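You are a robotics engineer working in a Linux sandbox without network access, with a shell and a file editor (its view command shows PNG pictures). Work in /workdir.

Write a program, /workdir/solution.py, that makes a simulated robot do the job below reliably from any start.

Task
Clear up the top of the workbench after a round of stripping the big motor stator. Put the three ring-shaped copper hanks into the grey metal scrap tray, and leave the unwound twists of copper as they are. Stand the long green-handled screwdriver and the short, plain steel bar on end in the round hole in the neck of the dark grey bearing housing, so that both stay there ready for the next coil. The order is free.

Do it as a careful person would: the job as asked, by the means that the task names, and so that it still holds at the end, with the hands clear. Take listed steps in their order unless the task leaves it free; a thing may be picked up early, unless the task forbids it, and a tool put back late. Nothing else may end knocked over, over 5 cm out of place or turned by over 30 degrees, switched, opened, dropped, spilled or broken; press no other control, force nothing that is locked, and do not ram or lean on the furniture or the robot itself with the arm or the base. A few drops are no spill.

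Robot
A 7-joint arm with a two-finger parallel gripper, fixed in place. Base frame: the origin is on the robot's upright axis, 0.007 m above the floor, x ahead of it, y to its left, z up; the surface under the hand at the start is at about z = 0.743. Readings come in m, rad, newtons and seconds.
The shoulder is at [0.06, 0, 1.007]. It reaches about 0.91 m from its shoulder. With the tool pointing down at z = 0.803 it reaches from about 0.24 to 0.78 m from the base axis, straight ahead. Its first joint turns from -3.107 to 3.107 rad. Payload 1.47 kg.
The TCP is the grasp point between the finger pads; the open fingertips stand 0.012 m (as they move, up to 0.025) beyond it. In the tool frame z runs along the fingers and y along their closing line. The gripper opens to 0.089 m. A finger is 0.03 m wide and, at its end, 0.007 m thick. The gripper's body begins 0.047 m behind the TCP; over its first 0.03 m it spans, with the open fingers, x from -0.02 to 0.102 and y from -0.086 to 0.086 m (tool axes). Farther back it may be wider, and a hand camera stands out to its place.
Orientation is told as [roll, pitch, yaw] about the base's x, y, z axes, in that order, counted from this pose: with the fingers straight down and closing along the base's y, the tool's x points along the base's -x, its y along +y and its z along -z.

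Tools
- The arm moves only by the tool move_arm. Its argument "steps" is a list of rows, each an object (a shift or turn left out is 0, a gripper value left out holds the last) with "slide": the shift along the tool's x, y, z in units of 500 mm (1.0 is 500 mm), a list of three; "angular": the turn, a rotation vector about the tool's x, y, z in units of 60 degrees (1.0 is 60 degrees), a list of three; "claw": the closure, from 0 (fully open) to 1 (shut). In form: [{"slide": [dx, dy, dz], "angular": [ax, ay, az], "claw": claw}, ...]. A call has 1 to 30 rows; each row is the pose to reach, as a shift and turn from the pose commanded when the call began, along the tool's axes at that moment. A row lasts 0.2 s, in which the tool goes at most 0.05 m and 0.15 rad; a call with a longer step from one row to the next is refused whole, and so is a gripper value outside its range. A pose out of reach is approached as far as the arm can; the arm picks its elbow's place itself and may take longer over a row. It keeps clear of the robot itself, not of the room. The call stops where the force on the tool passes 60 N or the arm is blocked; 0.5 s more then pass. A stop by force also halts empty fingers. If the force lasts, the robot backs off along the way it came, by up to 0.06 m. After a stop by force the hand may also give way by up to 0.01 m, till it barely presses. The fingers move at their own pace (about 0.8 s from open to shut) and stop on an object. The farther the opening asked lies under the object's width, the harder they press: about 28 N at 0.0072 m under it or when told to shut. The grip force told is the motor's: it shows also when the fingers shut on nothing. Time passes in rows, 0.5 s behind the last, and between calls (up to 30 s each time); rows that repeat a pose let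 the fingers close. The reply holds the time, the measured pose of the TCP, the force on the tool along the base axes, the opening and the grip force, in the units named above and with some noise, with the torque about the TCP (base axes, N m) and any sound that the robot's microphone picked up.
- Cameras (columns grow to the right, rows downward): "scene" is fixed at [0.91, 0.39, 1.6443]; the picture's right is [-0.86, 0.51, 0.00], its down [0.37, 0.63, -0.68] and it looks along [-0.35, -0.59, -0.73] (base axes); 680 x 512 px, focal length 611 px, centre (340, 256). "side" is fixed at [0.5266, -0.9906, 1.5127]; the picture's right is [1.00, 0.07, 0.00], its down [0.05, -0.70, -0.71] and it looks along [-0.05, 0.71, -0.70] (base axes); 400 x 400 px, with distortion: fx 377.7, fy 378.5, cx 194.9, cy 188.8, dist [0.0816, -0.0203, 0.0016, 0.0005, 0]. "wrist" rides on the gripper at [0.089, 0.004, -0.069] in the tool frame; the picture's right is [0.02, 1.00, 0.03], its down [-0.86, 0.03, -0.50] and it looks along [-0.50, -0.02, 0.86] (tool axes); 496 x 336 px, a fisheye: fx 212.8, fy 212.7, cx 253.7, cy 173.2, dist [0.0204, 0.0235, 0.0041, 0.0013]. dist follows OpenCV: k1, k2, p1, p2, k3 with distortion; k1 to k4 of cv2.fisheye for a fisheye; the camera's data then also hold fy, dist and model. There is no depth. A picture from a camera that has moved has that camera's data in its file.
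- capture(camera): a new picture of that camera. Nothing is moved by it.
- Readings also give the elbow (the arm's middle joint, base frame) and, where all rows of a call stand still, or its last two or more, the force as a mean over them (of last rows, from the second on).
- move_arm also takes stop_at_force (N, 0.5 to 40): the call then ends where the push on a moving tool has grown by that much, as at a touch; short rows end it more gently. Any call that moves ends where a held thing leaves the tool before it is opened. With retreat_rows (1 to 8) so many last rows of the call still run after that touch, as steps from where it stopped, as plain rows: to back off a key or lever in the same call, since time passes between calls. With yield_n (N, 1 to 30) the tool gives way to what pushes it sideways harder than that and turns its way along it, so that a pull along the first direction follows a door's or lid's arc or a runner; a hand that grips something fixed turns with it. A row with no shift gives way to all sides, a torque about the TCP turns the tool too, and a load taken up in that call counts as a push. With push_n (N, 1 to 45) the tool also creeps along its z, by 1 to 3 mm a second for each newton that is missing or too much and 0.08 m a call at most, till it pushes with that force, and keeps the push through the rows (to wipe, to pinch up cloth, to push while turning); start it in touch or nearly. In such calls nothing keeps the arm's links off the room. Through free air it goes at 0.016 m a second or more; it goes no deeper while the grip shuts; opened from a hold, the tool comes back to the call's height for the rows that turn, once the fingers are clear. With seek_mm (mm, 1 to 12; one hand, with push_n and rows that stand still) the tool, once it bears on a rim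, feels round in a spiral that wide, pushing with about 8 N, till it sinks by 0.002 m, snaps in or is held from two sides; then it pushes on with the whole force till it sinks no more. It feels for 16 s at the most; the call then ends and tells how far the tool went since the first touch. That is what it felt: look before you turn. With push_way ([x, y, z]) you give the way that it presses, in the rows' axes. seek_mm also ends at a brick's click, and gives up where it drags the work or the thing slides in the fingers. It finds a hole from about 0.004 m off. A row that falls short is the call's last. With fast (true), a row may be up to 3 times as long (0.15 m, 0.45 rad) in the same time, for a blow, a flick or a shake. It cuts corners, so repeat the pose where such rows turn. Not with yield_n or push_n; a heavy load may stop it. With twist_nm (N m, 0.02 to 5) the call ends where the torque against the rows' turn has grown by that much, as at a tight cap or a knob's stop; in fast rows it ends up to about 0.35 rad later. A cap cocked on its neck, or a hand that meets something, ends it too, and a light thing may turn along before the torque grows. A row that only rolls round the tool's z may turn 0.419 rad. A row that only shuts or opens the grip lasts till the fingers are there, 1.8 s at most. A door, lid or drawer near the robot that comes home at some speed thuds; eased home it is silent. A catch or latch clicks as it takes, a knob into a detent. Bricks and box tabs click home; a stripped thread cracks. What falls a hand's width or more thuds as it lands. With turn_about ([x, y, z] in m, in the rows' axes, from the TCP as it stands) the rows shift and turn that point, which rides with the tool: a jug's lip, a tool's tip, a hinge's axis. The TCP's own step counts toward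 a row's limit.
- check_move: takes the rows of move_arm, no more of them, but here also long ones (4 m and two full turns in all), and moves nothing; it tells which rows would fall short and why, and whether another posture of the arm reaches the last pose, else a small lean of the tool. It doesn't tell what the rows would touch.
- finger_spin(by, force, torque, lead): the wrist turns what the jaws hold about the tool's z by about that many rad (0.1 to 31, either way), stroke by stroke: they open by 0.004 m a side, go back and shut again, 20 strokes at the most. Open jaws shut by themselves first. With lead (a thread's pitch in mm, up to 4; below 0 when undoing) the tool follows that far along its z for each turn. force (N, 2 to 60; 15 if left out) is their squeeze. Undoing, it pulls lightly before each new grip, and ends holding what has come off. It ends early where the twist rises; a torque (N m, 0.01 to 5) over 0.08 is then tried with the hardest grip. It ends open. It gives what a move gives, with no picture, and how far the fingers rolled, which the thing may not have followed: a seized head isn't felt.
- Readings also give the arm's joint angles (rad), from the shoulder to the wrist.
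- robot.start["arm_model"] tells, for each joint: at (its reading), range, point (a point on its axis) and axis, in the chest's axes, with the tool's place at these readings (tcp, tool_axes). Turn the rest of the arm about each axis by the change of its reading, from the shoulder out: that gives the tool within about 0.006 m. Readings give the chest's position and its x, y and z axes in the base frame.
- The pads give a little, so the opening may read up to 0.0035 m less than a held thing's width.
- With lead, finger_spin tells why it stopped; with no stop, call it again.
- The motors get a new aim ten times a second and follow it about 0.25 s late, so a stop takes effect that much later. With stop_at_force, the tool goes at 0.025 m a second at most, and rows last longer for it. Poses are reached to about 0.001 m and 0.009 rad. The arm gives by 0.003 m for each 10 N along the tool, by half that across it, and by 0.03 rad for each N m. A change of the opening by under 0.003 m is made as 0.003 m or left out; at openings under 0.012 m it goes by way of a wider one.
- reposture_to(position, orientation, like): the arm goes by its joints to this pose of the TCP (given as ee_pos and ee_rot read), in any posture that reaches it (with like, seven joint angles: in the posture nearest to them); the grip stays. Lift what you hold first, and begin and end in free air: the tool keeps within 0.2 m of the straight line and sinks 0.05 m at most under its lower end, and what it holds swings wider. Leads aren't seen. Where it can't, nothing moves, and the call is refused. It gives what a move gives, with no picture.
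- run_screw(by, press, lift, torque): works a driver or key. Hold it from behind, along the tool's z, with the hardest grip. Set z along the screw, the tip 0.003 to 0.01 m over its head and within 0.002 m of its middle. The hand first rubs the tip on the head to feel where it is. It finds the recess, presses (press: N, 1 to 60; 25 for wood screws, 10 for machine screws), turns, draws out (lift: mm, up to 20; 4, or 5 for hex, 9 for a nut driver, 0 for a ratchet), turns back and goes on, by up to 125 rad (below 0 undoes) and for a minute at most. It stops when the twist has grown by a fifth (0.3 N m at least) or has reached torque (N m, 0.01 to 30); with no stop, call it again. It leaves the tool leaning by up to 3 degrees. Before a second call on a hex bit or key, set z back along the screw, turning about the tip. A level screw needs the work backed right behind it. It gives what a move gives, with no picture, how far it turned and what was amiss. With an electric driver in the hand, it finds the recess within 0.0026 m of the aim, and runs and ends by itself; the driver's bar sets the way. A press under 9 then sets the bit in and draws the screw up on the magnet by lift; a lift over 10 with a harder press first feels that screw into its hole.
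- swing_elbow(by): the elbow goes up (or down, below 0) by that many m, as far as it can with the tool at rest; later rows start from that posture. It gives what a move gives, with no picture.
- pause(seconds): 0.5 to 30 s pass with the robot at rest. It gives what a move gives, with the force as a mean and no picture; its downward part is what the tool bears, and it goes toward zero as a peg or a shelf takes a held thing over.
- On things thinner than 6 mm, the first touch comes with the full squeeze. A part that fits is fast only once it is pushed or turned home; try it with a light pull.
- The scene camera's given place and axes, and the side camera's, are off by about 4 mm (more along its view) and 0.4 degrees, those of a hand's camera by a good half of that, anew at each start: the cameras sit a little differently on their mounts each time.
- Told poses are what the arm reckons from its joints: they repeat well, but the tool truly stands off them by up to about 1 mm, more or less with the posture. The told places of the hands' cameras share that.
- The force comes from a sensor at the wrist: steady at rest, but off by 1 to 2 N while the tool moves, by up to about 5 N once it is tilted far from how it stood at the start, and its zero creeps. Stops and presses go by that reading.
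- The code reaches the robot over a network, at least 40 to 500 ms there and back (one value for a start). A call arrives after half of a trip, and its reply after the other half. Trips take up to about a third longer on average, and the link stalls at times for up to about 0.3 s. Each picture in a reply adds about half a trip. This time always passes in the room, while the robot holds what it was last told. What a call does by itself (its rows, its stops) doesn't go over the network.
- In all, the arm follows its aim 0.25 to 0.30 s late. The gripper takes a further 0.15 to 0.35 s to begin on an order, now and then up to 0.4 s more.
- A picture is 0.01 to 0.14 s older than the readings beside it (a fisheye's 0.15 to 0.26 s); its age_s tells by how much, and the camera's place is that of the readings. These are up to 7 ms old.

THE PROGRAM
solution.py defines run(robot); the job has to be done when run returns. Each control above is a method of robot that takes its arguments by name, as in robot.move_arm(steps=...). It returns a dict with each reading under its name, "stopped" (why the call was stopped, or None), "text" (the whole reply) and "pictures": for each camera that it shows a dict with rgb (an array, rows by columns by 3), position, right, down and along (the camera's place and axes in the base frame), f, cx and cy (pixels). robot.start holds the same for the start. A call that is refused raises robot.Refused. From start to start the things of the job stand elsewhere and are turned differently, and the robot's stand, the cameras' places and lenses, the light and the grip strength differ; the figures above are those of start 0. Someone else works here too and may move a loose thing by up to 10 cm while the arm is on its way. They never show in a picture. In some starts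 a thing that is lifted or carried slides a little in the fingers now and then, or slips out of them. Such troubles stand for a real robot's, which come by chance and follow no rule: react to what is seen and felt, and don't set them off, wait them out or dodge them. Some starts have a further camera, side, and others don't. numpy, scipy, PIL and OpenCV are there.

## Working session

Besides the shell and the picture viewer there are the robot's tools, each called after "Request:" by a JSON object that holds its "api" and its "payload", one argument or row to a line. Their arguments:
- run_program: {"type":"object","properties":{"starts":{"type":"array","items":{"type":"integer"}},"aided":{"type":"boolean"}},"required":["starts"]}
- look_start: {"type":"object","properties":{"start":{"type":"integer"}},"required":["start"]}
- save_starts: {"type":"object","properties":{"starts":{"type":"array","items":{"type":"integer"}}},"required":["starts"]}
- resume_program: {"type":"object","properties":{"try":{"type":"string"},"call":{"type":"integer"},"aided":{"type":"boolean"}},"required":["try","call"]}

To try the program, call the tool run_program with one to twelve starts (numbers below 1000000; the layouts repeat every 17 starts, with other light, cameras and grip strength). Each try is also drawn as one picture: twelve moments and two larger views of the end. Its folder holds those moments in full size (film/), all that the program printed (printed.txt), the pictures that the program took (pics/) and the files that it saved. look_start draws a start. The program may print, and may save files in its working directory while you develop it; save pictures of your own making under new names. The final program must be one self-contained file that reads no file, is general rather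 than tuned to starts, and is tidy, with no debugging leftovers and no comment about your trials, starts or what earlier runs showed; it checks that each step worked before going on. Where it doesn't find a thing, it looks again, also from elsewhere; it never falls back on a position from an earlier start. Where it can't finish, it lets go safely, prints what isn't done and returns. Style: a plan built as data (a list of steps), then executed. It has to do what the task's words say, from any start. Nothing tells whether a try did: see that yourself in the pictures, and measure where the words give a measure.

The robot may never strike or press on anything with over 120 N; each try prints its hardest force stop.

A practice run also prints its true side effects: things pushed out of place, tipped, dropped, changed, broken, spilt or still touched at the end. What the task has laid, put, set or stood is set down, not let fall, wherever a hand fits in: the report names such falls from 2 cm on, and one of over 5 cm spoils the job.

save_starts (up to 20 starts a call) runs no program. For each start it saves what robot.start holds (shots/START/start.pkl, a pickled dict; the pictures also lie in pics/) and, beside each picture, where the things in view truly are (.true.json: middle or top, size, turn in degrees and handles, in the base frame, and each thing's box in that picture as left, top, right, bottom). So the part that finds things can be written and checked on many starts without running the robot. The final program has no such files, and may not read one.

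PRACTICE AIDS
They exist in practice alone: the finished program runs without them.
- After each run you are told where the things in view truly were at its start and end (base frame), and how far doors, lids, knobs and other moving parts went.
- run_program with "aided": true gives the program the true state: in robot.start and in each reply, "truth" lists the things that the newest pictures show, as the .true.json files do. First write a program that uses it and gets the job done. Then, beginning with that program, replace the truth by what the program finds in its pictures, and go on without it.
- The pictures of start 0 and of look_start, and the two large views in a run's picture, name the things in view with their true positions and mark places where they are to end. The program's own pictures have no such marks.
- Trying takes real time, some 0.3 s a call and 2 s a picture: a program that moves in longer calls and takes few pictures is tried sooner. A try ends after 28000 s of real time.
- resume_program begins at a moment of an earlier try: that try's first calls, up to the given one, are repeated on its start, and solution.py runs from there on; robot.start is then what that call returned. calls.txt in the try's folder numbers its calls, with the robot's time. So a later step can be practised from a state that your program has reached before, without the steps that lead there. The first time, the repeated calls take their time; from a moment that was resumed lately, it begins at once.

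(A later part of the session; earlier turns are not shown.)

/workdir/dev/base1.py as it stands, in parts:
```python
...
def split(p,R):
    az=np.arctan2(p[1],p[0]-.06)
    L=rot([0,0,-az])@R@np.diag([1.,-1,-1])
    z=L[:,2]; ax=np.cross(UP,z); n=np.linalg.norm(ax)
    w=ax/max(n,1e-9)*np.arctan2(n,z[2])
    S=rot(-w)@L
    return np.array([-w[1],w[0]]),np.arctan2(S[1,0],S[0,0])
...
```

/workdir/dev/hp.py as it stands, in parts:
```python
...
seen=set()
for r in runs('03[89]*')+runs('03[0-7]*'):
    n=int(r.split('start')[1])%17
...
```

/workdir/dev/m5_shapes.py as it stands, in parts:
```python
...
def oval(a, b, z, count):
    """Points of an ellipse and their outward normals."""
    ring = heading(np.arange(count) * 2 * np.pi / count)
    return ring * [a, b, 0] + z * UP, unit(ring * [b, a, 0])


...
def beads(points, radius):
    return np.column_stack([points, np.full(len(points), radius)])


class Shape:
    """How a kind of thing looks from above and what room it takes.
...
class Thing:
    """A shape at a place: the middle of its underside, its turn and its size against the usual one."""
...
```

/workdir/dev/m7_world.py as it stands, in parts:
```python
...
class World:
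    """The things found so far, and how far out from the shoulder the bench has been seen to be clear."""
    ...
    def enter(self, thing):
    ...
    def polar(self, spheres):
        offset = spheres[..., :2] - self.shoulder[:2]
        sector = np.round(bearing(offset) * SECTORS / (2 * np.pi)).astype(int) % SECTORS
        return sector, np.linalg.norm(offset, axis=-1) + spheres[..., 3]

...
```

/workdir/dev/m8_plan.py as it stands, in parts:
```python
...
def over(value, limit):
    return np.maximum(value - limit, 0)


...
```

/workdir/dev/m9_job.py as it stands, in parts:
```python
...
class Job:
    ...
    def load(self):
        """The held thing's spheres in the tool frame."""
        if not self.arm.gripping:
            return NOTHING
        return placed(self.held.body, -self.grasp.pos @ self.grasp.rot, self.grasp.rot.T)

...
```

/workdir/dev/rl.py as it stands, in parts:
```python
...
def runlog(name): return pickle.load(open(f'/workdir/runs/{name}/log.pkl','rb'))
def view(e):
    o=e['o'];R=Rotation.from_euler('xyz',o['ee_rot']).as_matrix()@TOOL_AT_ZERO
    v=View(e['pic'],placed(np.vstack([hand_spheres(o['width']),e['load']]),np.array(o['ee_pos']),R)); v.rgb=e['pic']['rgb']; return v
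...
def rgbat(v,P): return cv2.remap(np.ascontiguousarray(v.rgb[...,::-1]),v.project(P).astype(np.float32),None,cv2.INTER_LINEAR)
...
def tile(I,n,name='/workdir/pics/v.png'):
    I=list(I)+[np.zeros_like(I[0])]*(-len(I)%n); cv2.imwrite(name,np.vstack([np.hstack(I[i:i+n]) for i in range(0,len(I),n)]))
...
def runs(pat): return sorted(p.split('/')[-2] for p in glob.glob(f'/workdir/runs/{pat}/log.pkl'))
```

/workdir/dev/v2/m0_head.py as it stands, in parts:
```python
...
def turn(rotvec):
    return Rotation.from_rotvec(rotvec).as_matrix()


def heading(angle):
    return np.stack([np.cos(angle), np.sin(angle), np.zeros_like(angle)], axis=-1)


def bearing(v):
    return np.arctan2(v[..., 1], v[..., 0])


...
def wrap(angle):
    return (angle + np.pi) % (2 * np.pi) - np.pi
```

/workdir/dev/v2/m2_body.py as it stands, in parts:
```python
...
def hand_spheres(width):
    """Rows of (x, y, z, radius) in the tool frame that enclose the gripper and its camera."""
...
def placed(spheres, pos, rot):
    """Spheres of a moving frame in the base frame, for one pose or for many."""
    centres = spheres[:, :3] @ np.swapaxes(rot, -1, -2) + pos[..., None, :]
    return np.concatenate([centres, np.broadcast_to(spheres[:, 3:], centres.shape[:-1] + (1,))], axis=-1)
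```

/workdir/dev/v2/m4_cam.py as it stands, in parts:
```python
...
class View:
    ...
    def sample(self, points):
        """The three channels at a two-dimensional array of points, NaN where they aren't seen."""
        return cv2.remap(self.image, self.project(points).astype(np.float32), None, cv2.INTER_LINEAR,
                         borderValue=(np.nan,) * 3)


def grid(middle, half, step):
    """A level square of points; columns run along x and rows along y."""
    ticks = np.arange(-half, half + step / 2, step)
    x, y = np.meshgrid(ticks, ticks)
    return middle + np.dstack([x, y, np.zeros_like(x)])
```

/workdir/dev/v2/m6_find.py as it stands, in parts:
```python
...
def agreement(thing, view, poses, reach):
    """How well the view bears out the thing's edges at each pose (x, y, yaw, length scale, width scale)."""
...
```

View /workdir/runs/064_start1033/film.png

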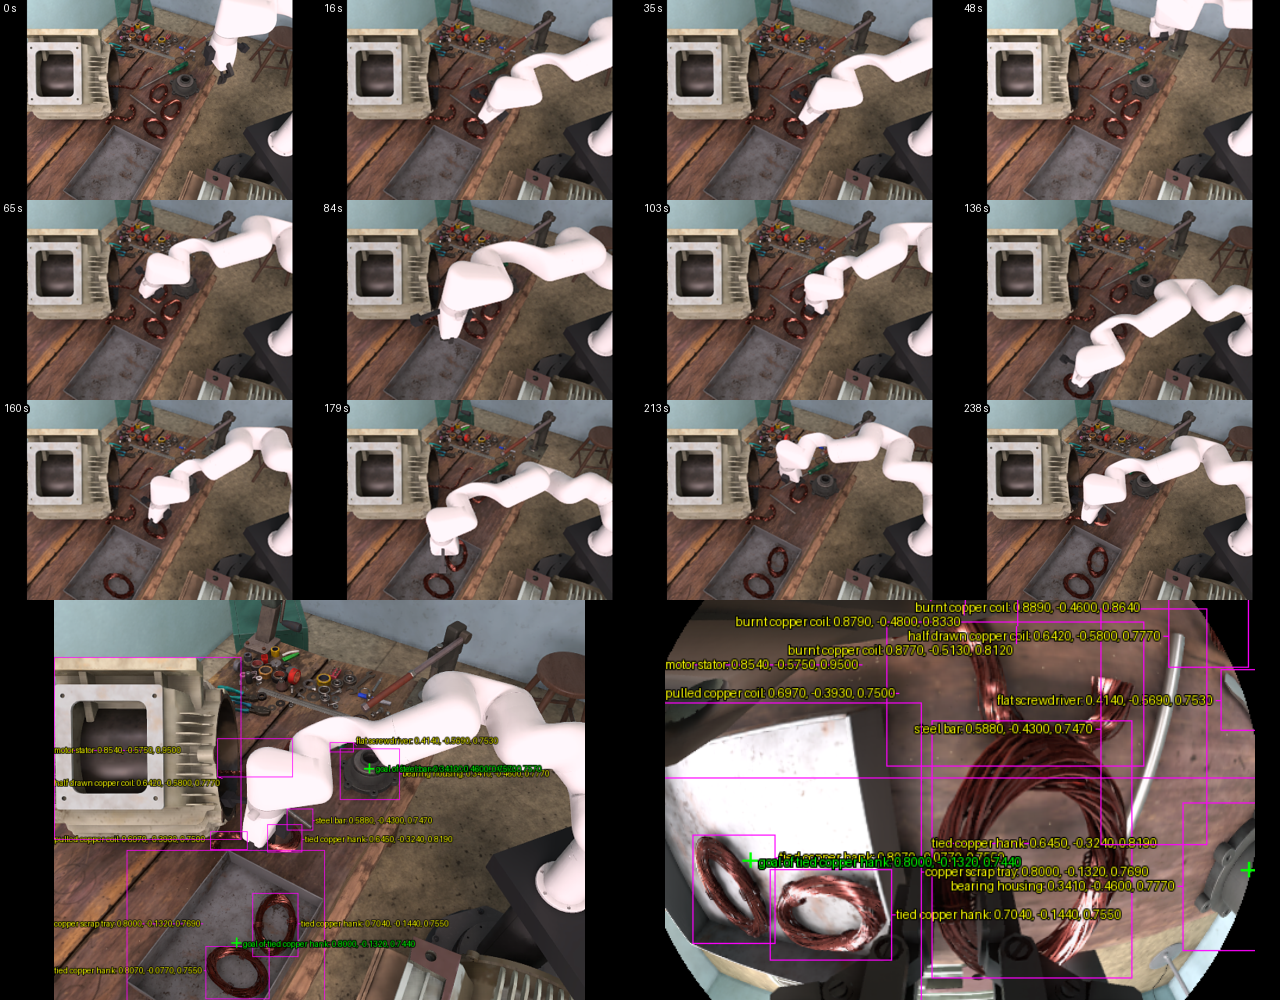

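```bash
cd /workdir/dev; cat > q3.py <<'EOF'
from rl import *
B=pickle.load(open('/tmp/B.pkl','rb')); I=[]
for r,idx in (('063_start1027',(0,9,10,11)),('063_start1033',(0,5,6,9)),('063_start1028',(0,7,9,10))):
    L=runlog(r); s=B[int(r.split('start')[1])%17]['motor stator',3]; R=turn(np.radians(s['yaw'])*UP); c=np.array([*s['centre'][:2],s['foot_top_z'][0]])
    for i in idx:
        v=view(L[i]); x,z=np.meshgrid(np.linspace(-.25,.25,400),np.linspace(.42,-.02,352))
        im=rgbat(v,np.dstack([x,0*x-0.18,z])@R.T+c)
        for a in np.arange(-.2,.21,.1): cv2.line(im,(int((a+.25)*800),0),(int((a+.25)*800),352),(0,255,255))
        for a in np.arange(0,.41,.1): cv2.line(im,(0,int((.42-a)*800)),(400,int((.42-a)*800)),(0,255,255))
        I.append(im)
tile(I,4,'/tmp/a.png')
EOF
python q3.py
```

```text
(no output)
```

View /tmp/a.png

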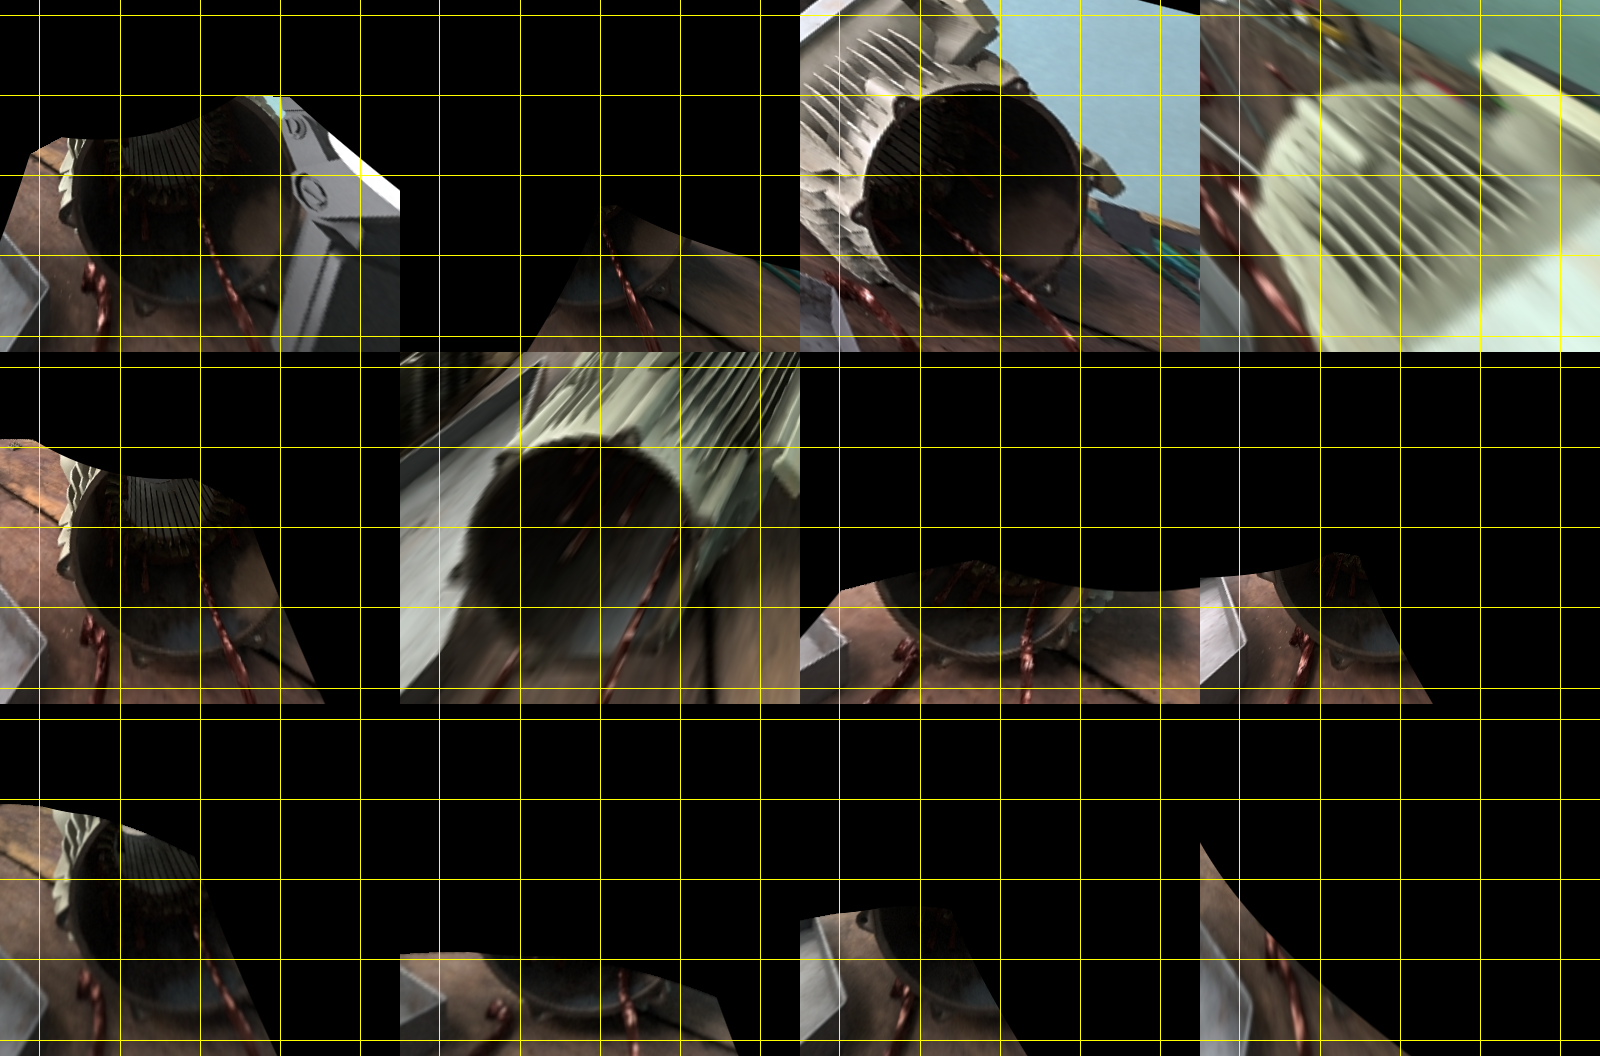

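```bash
cd /workdir/dev; cat > st.py <<'EOF'
from rl import *
B=pickle.load(open('/tmp/B.pkl','rb'))
def frame(n):
    s=B[n]['motor stator',3]; return np.array([*s['centre'][:2],s['foot_top_z'][0]]),turn(np.radians(s['yaw'])*UP)
def sdist(n,S):
    c,R=frame(n); P=(S[...,:3]-c)@R
    return np.hypot(over(np.hypot(P[...,0]+0.023,P[...,2]-0.172),0.16),over(-0.18,P[...,1]))-S[...,3]
def rim(n):
    c,R=frame(n); a=np.linspace(0,2*np.pi,80); return beads(np.vstack([np.c_[-0.023+0.16*np.cos(a),0*a+y,0.172+0.16*np.sin(a)] for y in (-0.18,-0.13,-0.08)])@R.T+c,0)
SH={s.name:s for s in (HANK,BAR,DRIVER,HOUSING,TRAY,LEVER)}
if __name__=='__main__':
  for r in runs(sys.argv[1]):
    n=int(r.split('start')[1])%17; T=pickle.load(open(f'/workdir/runs/{r}/track.pkl','rb')); best={}
    for p,R,w,load,force,step,t,*_ in T:
        d=sdist(n,placed(np.vstack([hand_spheres(w),load]),p,R)).min(); best[step]=min(best.get(step,9),d)
    print(r,n,' '.join('%s:%.0f'%(k[:14],1000*v) for k,v in sorted(best.items(),key=lambda x:x[1])[:3]))
EOF
python st.py '06[23]*'; python st.py '03[89]*'; cat > q3.py <<'EOF'
from st import *
seen=set(); W={}
for r in runs('03[89]*')+runs('03[0-7]*'):
    n=int(r.split('start')[1])%17
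    if n in seen: continue
    L=runlog(r); E=[e for e in L if (e['step'] or '').startswith('1 of')]
    if not E: continue
    seen.add(n); e=E[0]; W[n]=(e['top'],e['things'])
pickle.dump(W,open('/tmp/W.pkl','wb'))
import matplotlib; matplotlib.use('Agg'); import matplotlib.pyplot as plt
f,A=plt.subplots(3,6,figsize=(18,11))
for n,ax in zip(sorted(W),A.flat):
    w=World(np.array([0.06,0,1.007])); w.top=W[n][0]
    for nm,p,y,s in W[n][1]: w.enter(Thing(SH[nm],p,y,s,1))
    c,R=frame(n); R=R@turn(-np.radians(29)*UP)
    P=lambda X:((X[:,:3]-c)@R)[:,:2].T
    for t in w.things: ax.plot(*P(t.spheres),'.',ms=2)
    ax.plot(*P(rim(n)),'k.',ms=2); a=np.linspace(-np.pi,np.pi,2000); k=np.round(a*SECTORS/2/np.pi).astype(int)%SECTORS
    ax.plot(*P(w.shoulder+heading(a)*w.clear_to[k,None]),'r',lw=0.7); ax.plot(*P(w.shoulder[None]),'ro')
    s,rad=w.polar(rim(n)); ax.set_title('%d: %.0f'%(n,1000*(rad-w.clear_to[s]).min())); ax.set_aspect(1); ax.set_xlim(-.5,.6); ax.set_ylim(-1.1,.1)
plt.tight_layout(); plt.savefig('/tmp/a.png',dpi=90)
EOF
python q3.py
```

```text
062_start1002 16 3 of 3 hanks i:10 the screwdrive:36 2 of 3 hanks i:46
062_start1023 3 the steel bar :50 3 of 3 hanks i:57 2 of 3 hanks i:67
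062_start951377 6 the steel bar :50 3 of 3 hanks i:52 the screwdrive:66
063_start1026 6 3 of 3 hanks i:17 the steel bar :48 1 of 3 hanks i:81
063_start1027 7 the steel bar :24 2 of 3 hanks i:25 3 of 3 hanks i:29
063_start1028 8 3 of 3 hanks i:35 the steel bar :49 the screwdrive:62
063_start1029 9 2 of 3 hanks i:45 the steel bar :48 3 of 3 hanks i:62
063_start1030 10 the steel bar :51 3 of 3 hanks i:62 the scrap tray:80
063_start1031 11 the steel bar :51 3 of 3 hanks i:58 the steel bar :92
063_start1032 12 the steel bar :50 3 of 3 hanks i:62 2 of 3 hanks i:69
063_start1033 13 3 of 3 hanks i:-14 the steel bar :48 2 of 3 hanks i:55
063_start1034 14 3 of 3 hanks i:14 2 of 3 hanks i:45 the steel bar :50
038_start239 1 3 of 3 hanks i:23 the steel bar :49 the screwdrive:61
038_start240 2 3 of 3 hanks i:39 the steel bar :50 2 of 3 hanks i:94
038_start241 3 the steel bar :49 3 of 3 hanks i:52 1 of 3 hanks i:74
038_start242 4 3 of 3 hanks i:32 1 of 3 hanks i:42 the steel bar :46
038_start243 5 3 of 3 hanks i:44 the steel bar :51 the steel bar :89
038_start244 6 3 of 3 hanks i:34 the steel bar :49 1 of 3 hanks i:74
038_start245 7 the steel bar :24 3 of 3 hanks i:26 2 of 3 hanks i:66
038_start246 8 3 of 3 hanks i:27 the steel bar :49 the screwdrive:61
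038_start247 9 the screwdrive:33 the steel bar :51 3 of 3 hanks i:82
038_start248 10 the steel bar :45 3 of 3 hanks i:95 the scrap tray:99
039_start249 11 the steel bar :53 3 of 3 hanks i:60 the scrap tray:92
039_start250 12 the steel bar :53 the scrap tray:70 3 of 3 hanks i:73
039_start251 13 the steel bar :50 2 of 3 hanks i:57 3 of 3 hanks i:61
039_start252 14 3 of 3 hanks i:30 1 of 3 hanks i:33 the steel bar :53
039_start253 15 the steel bar :51 3 of 3 hanks i:58 the steel bar :92
039_start254 16 the screwdrive:28 3 of 3 hanks i:34 the steel bar :53
039_start255 0 3 of 3 hanks i:39 the steel bar :50 2 of 3 hanks i:62
039_start258 3 3 of 3 hanks i:48 the steel bar :51 the steel bar :90Traceback (most recent call last):
  File "/workdir/dev/q3.py", line 10, in <module>
    import matplotlib; matplotlib.use('Agg'); import matplotlib.pyplot as plt
    ^^^^^^^^^^^^^^^^^
ModuleNotFoundError: No module named 'matplotlib'
```

View /tmp/a.png

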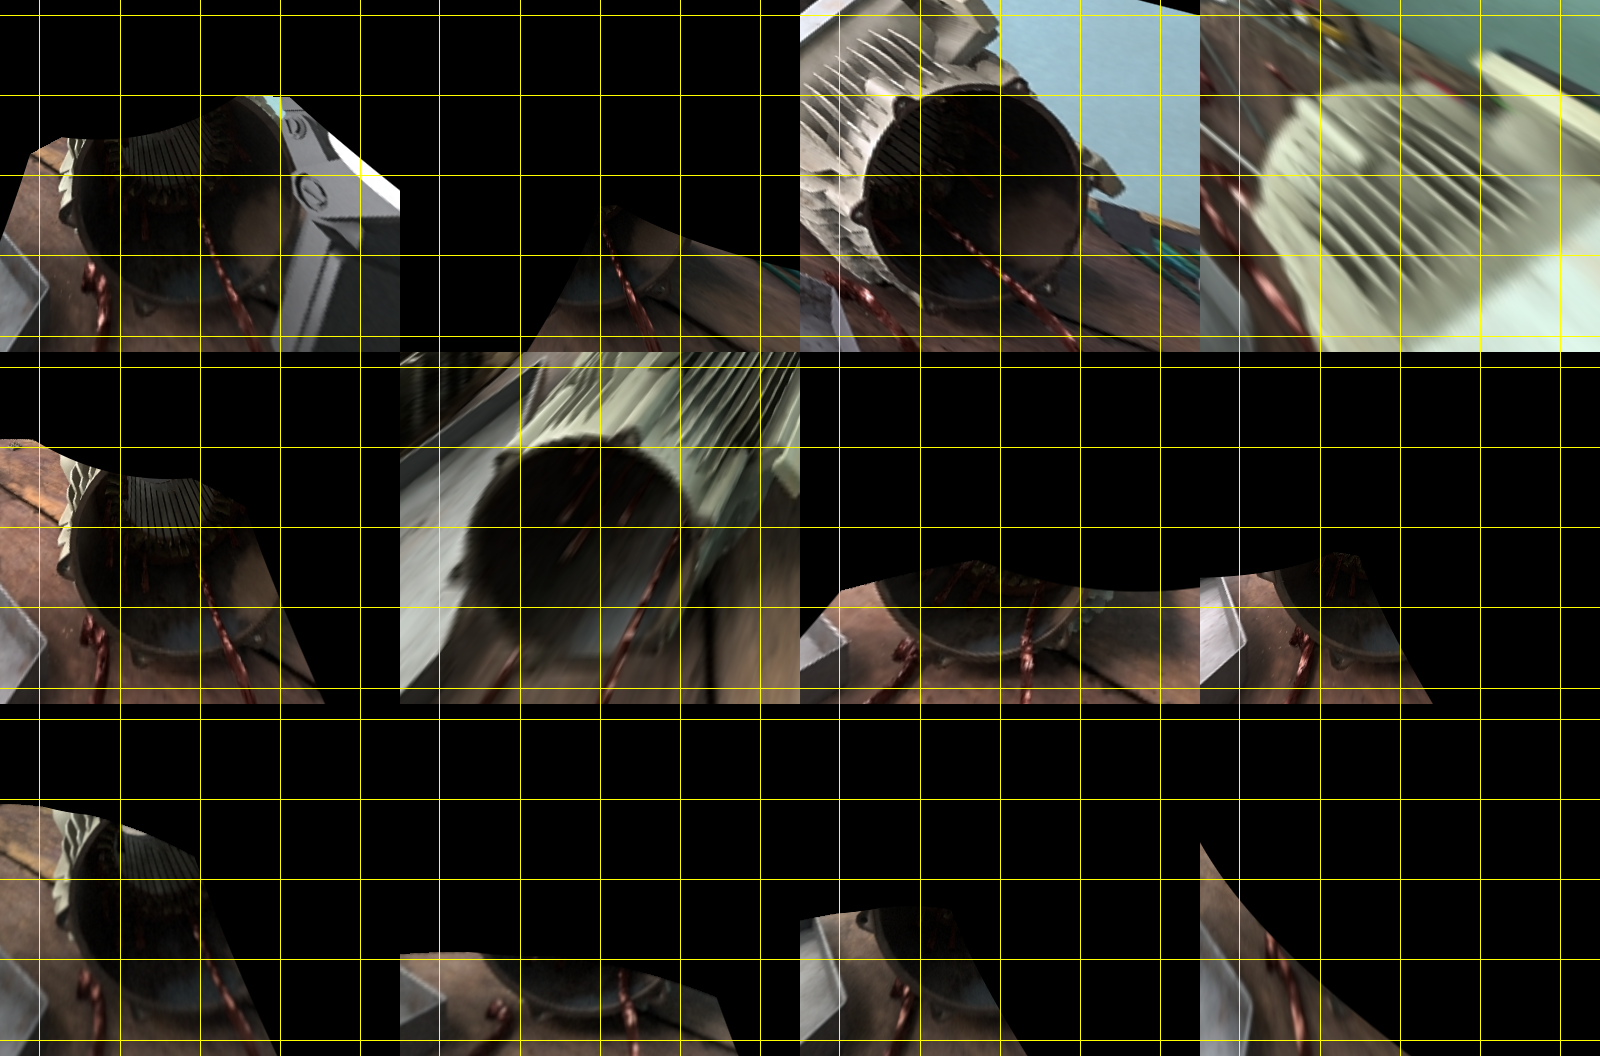

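```bash
cd /workdir/dev; cat > q3.py <<'EOF'
from st import *
W=pickle.load(open('/tmp/W.pkl','rb')); I=[]
for n in sorted(W):
    w=World(np.array([0.06,0,1.007])); w.top=W[n][0]
    for nm,p,y,s in W[n][1]: w.enter(Thing(SH[nm],p,y,s,1))
    c,R=frame(n); R=R@turn(-np.radians(29)*UP); im=np.full((230,400,3),255,np.uint8)
    def plot(X,col):
        for x,y in ((X[:,:3]-c)@R)[:,:2]: cv2.circle(im,(int((x+.45)*400),int((-0.02-y)*400)),1,col,-1)
    for t in w.things: plot(t.spheres,(200,100,0))
    plot(rim(n),(0,0,0)); a=np.linspace(-np.pi,np.pi,2000); k=np.round(a*SECTORS/2/np.pi).astype(int)%SECTORS
    plot(w.shoulder+heading(a)*w.clear_to[k,None],(0,0,255))
    s,rad=w.polar(rim(n)); cv2.putText(im,'%d: %.0f'%(n,1000*(rad-w.clear_to[s]).min()),(5,15),0,0.5,(0,0,0)); im[0]=im[:,0]=0; I.append(im)
tile(I,4,'/tmp/a.png')
EOF
python q3.py
```

```text
(no output)
```

View /tmp/a.png

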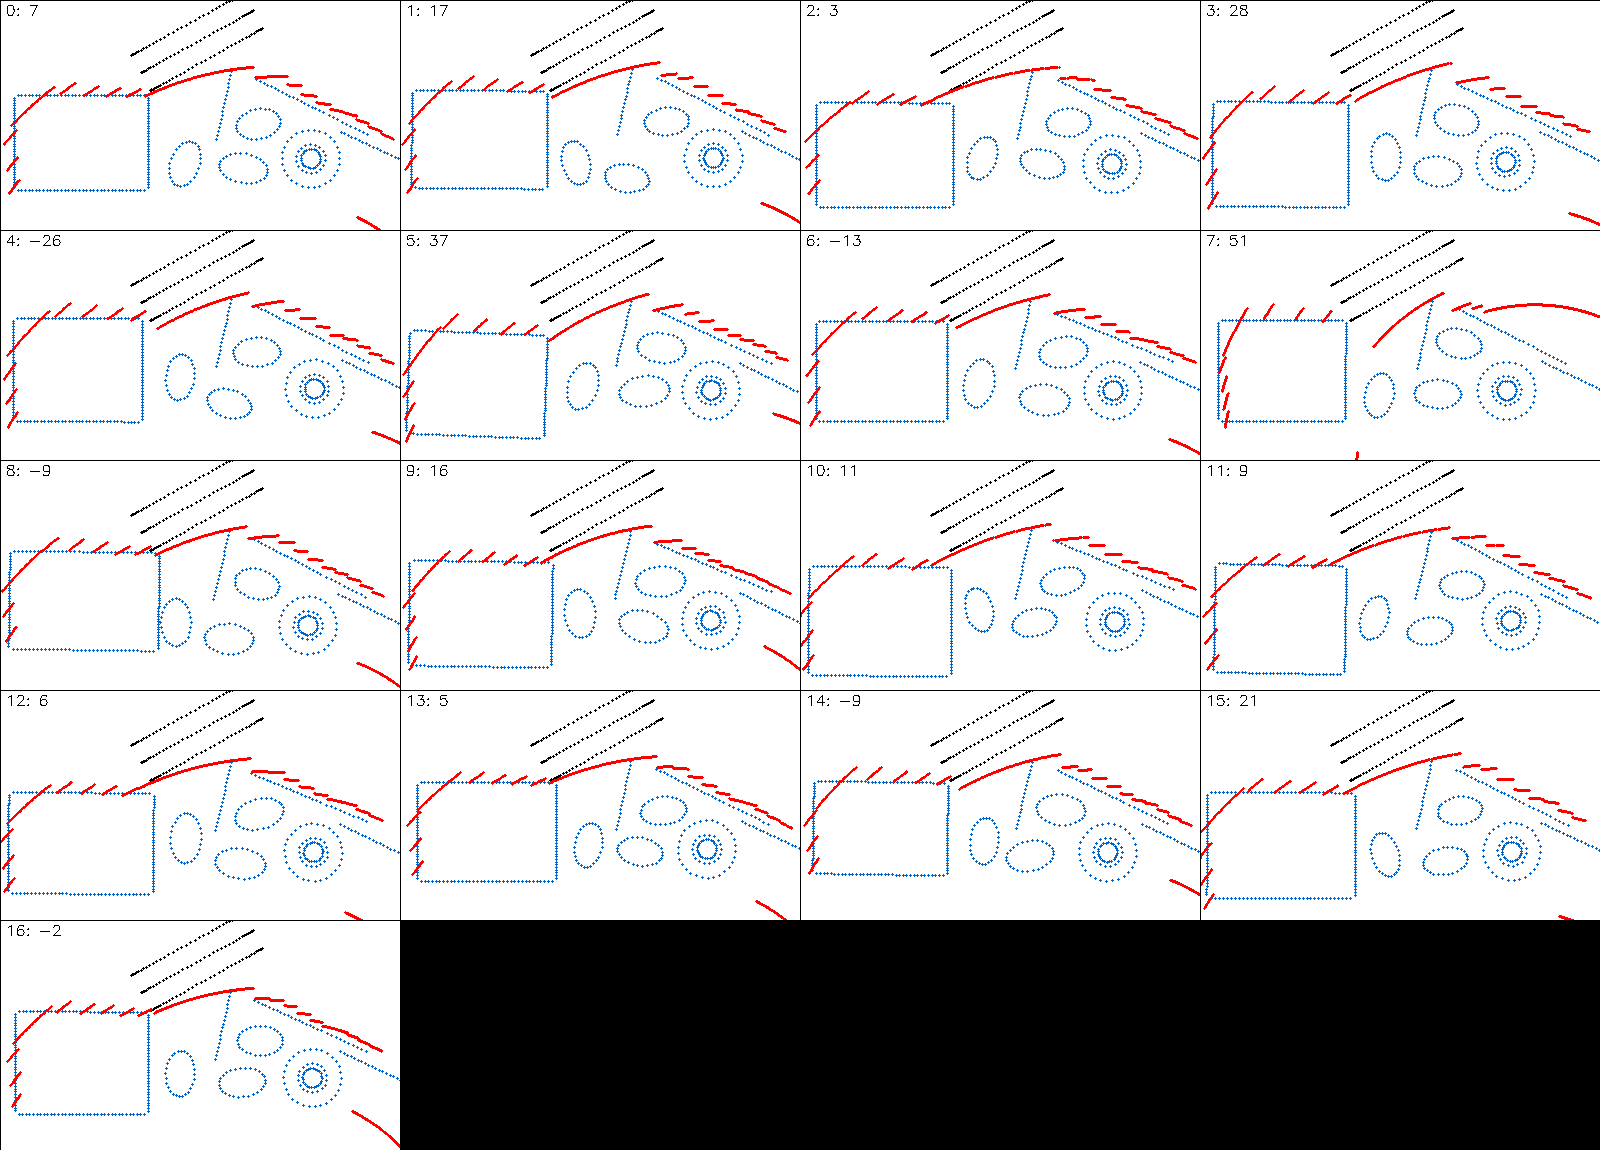

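```bash
cd /workdir/dev; cat > q4.py <<'EOF'
from st import *
D=[]
for r in runs('0[2-6]*'):
    n=int(r.split('start')[1])%17; c,R=frame(n); a=np.linspace(0,2*np.pi,40); P=np.c_[-0.023+0.14*np.cos(a),0*a-0.18,0.172+0.14*np.sin(a)]@R.T+c
    try: L=runlog(r)
    except Exception: continue
    k=0
    for i,e in enumerate(L):
        try: cam=(np.array(e['pic']['position'])-c)@R-[-0.023,-0.18,0.172]
        except Exception: break
        if e['cam']!='wrist' or -cam[1]<0.5*np.linalg.norm(cam) or k>2: continue
        v=view(e); s=np.isfinite(v.sample(P[None])[...,0]).mean()
        if s>0.85: D.append((r,i,n,dict(e,things=None,truth=None),cam,s)); k+=1
print(len(D),len({d[0] for d in D}),{d[2] for d in D}); pickle.dump(D,open('/tmp/stat.pkl','wb'))
tile([cv2.resize(bgr(view(d[3])),(400,270)) for d in D[::max(1,len(D)//12)][:12]],4,'/tmp/a.png')
EOF
python q4.py
```

```text
31 20 {0, 1, 3, 5, 6, 7, 8, 9, 10, 11, 12, 13, 15}
```

View /tmp/a.png

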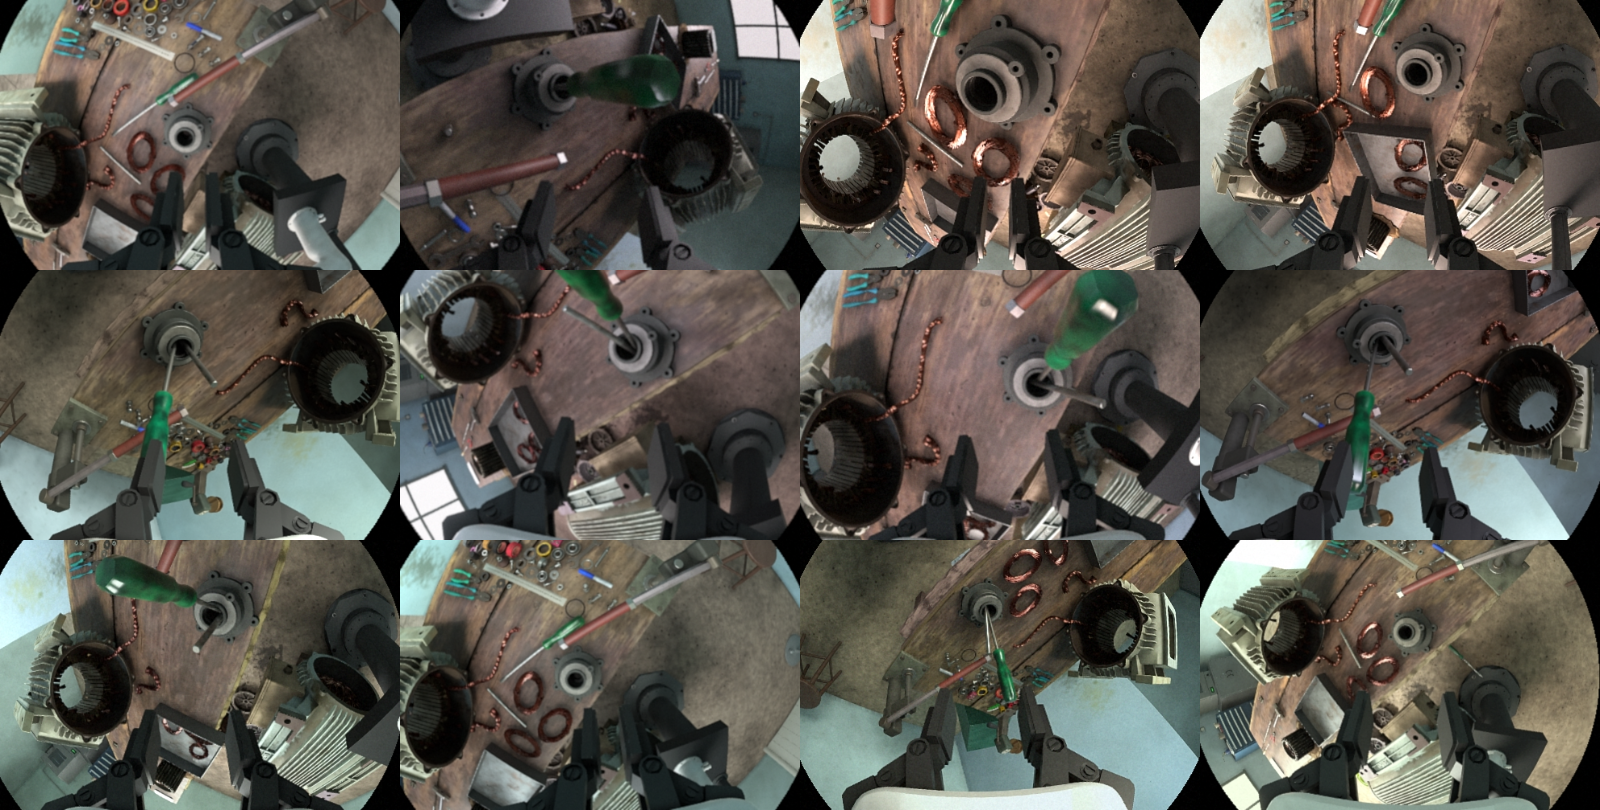

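```bash
cd /workdir/dev; cat > q5.py <<'EOF'
from st import *
import time
from multiprocessing import Pool
D=pickle.load(open('/tmp/stat.pkl','rb'))
def hoop(radius,y,count,H):
    points,normals=oval(radius,radius,y,count)
    return points[:,[0,2,1]]+H*UP,normals[:,[0,2,1]]
def mk(R,H,k=3): return Shape('stator',[(*hoop(R,-0.001,48,H),-k*BRIGHTER)],[NOTHING],2*np.pi,(0,0),0.5,0.012)
V=[view(d[3]) for d in D]
def tr(n):
    c,R=frame(n); return c+R@[-0.023,-0.18,0],bearing(R[:,0]),R
for H in (0.166,0.17,0.174):
  print(H,[ '%.2f'%np.mean([fit(Thing(mk(R,H),*tr(d[2])[:2]),v).score for d,v in zip(D[::2],V[::2])]) for R in (0.128,0.132,0.136,0.14,0.144)])
S=mk(0.138,0.17)
def stator_in(view,middle):
    across=bearing(middle-view.position)-np.pi/2
    poses=np.array([(x,y,across+way,1,1) for x,y,_ in grid(middle,0.25,0.015).reshape(-1,3) for way in np.linspace(-1,1,15)])
    x,y,yaw=poses[agreement(Thing(S,middle,0),view,poses,0.015).argmax(),:3]
    return fit(Thing(S,np.array([x,y,middle[2]]),yaw),view)
rnd=np.random.default_rng(0)
for d,v in zip(D,V):
    p,y,R=tr(d[2]); t0=time.time(); t=stator_in(v,p+rnd.uniform(-.1,.1,3)*[1,1,0]); t1=time.time()-t0
    f=stator_in(v,p+R@[0.4,-0.3,0])
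    print(d[0],d[1],d[4].round(2),'err',((t.pos-p)@R*1000).round()[:2],'%.0f score %.2f false %.2f %.1fs'%(np.degrees(wrap(t.yaw-y)),t.score,f.score,t1))
EOF
python q5.py
```

```text
0.166 ['0.57', '0.67', '0.72', '0.68', '0.66']
0.17 ['0.63', '0.71', '0.75', '0.68', '0.60']
0.174 ['0.68', '0.74', '0.74', '0.68', '0.58']
025_start17 3 [ 0.25 -0.4   0.37] err [-18.  21.] 5 score 0.75 false 0.18 0.2s
025_start18 7 [-0.02 -0.84  0.15] err [-7. 18.] -2 score 0.64 false 0.16 0.1s
025_start24 56 [ 0.24 -0.48  0.17] err [-7. 26.] 4 score 0.69 false 0.21 0.1s
030_start24 36 [ 0.27 -0.52  0.35] err [-7. 27.] 5 score 0.67 false 0.25 0.1s
031_start210 8 [ 0.17 -0.48  0.06] err [ 2. 28.] 20 score 0.64 false 0.36 0.1s
031_start210 100 [ 0.18 -0.49  0.19] err [-2. 29.] 17 score 0.77 false 0.34 0.1s
031_start210 152 [ 0.18 -0.49  0.19] err [-2. 30.] 16 score 0.78 false 0.27 0.1s
032_start213 34 [ 0.01 -0.47  0.21] err [3. 7.] -1 score 0.73 false 0.23 0.2s
032_start213 38 [ 0.01 -0.47  0.21] err [ 2. 24.] 11 score 0.74 false 0.26 0.2s
032_start219 35 [ 0.18 -0.49  0.21] err [-6. 24.] 9 score 0.81 false 0.23 0.1s
032_start219 38 [ 0.18 -0.49  0.21] err [-4. 22.] 12 score 0.80 false 0.23 0.1s
033_start224 48 [ 0.18 -0.48  0.21] err [-11.  31.] 9 score 0.81 false 0.21 0.1s
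033_start224 56 [ 0.17 -0.34  0.21] err [-12.  18.] 1 score 0.67 false 0.25 0.1s
033_start224 76 [ 0.18 -0.48  0.21] err [-7. 30.] 12 score 0.80 false 0.19 0.1s
033_start226 34 [ 0.04 -0.49  0.21] err [ 0. 30.] 14 score 0.79 false 0.19 0.2s
033_start226 38 [ 0.04 -0.49  0.21] err [ 1. 21.] -1 score 0.75 false 0.19 0.1s
034_start231 30 [ 0.18 -0.5   0.22] err [-6. 12.] -1 score 0.79 false 0.26 0.1s
034_start233 6 [ 0.24 -0.39  0.37] err [-10.  12.] 2 score 0.69 false 0.22 0.1s
035_start233 6 [ 0.24 -0.39  0.37] err [-10.  11.] 2 score 0.69 false 0.22 0.2s
035_start234 19 [-0.16 -0.32  0.35] err [-2. 15.] 7 score 0.64 false 0.22 0.2s
035_start234 62 [-0.05 -0.54  0.35] err [-2. 20.] 11 score 0.76 false 0.23 0.1s
036_start221 25 [ 0.15 -0.45  0.24] err [ 1. 22.] 13 score 0.78 false 0.26 0.2s
036_start221 26 [ 0.17 -0.51  0.39] err [-1. 12.] 4 score 0.73 false 0.32 0.1s
036_start221 37 [ 0.11 -0.35  0.43] err [-1. 10.] 4 score 0.66 false 0.18 0.1s
036_start224 17 [ 0.18 -0.48  0.21] err [-12.  30.] 7 score 0.80 false 0.23 0.1s
036_start233 6 [ 0.24 -0.39  0.37] err [-10.  12.] 3 score 0.69 false 0.17 0.1s
038_start241 29 [ 0.03 -0.49  0.21] err [-2. 33.] 15 score 0.65 false 0.22 0.1s
038_start241 32 [ 0.03 -0.49  0.21] err [-0. 31.] 9 score 0.66 false 0.24 0.1s
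038_start246 6 [ 0.26 -0.4   0.37] err [-13.  19.] 2 score 0.74 false 0.25 0.2s
063_start1031 33 [ 0.17 -0.49  0.21] err [-10.  24.] 7 score 0.81 false 0.29 0.1s
063_start1032 6 [ 0.25 -0.39  0.37] err [-7. 13.] 2 score 0.71 false 0.19 0.1s
```

```bash
cd /workdir/dev; sed -i '/^for H in/,/^  print(H/d; /^rnd=/,$d' q5.py; cat >> q5.py <<'EOF'
for R_,H in product((0.130,0.133,0.136),(0.17,0.174)):
    S=mk(R_,H); rnd=np.random.default_rng(0); E=[]
    for d,v in zip(D,V):
        p,y,R=tr(d[2]); t=stator_in(v,p+rnd.uniform(-.1,.1,3)*[1,1,0]); E.append([*((t.pos-p)@R*1000)[:2],np.degrees(wrap(t.yaw-y)),t.score*100,d[4][2]])
    E=np.array(E); m=E[:,4]>0.3; print(R_,H,E.mean(0)[:4].round(),E.std(0)[:4].round(),'steep',E[m].mean(0)[:4].round(),E[m].std(0)[:4].round())
EOF
python q5.py
```

```text
0.13 0.17 [-2. 15. 10. 66.] [7. 7. 6. 9.] steep [-7. 18.  7. 69.] [6. 7. 6. 8.]
0.13 0.174 [ 0. 10.  8. 71.] [ 6. 10.  6.  9.] steep [-3. 13.  8. 73.] [4. 3. 1. 6.]
0.133 0.17 [-3. 17.  8. 72.] [5. 6. 4. 7.] steep [-6. 18.  7. 73.] [5. 4. 2. 6.]
0.133 0.174 [-2. 12.  8. 74.] [4. 8. 5. 7.] steep [-4. 13.  7. 73.] [4. 3. 2. 5.]
0.136 0.17 [-5. 18.  6. 73.] [5. 7. 5. 6.] steep [-7. 16.  5. 72.] [5. 5. 1. 4.]
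0.136 0.174 [-3. 15.  7. 73.] [5. 7. 6. 6.] steep [-6. 11.  5. 71.] [5. 5. 3. 4.]
```

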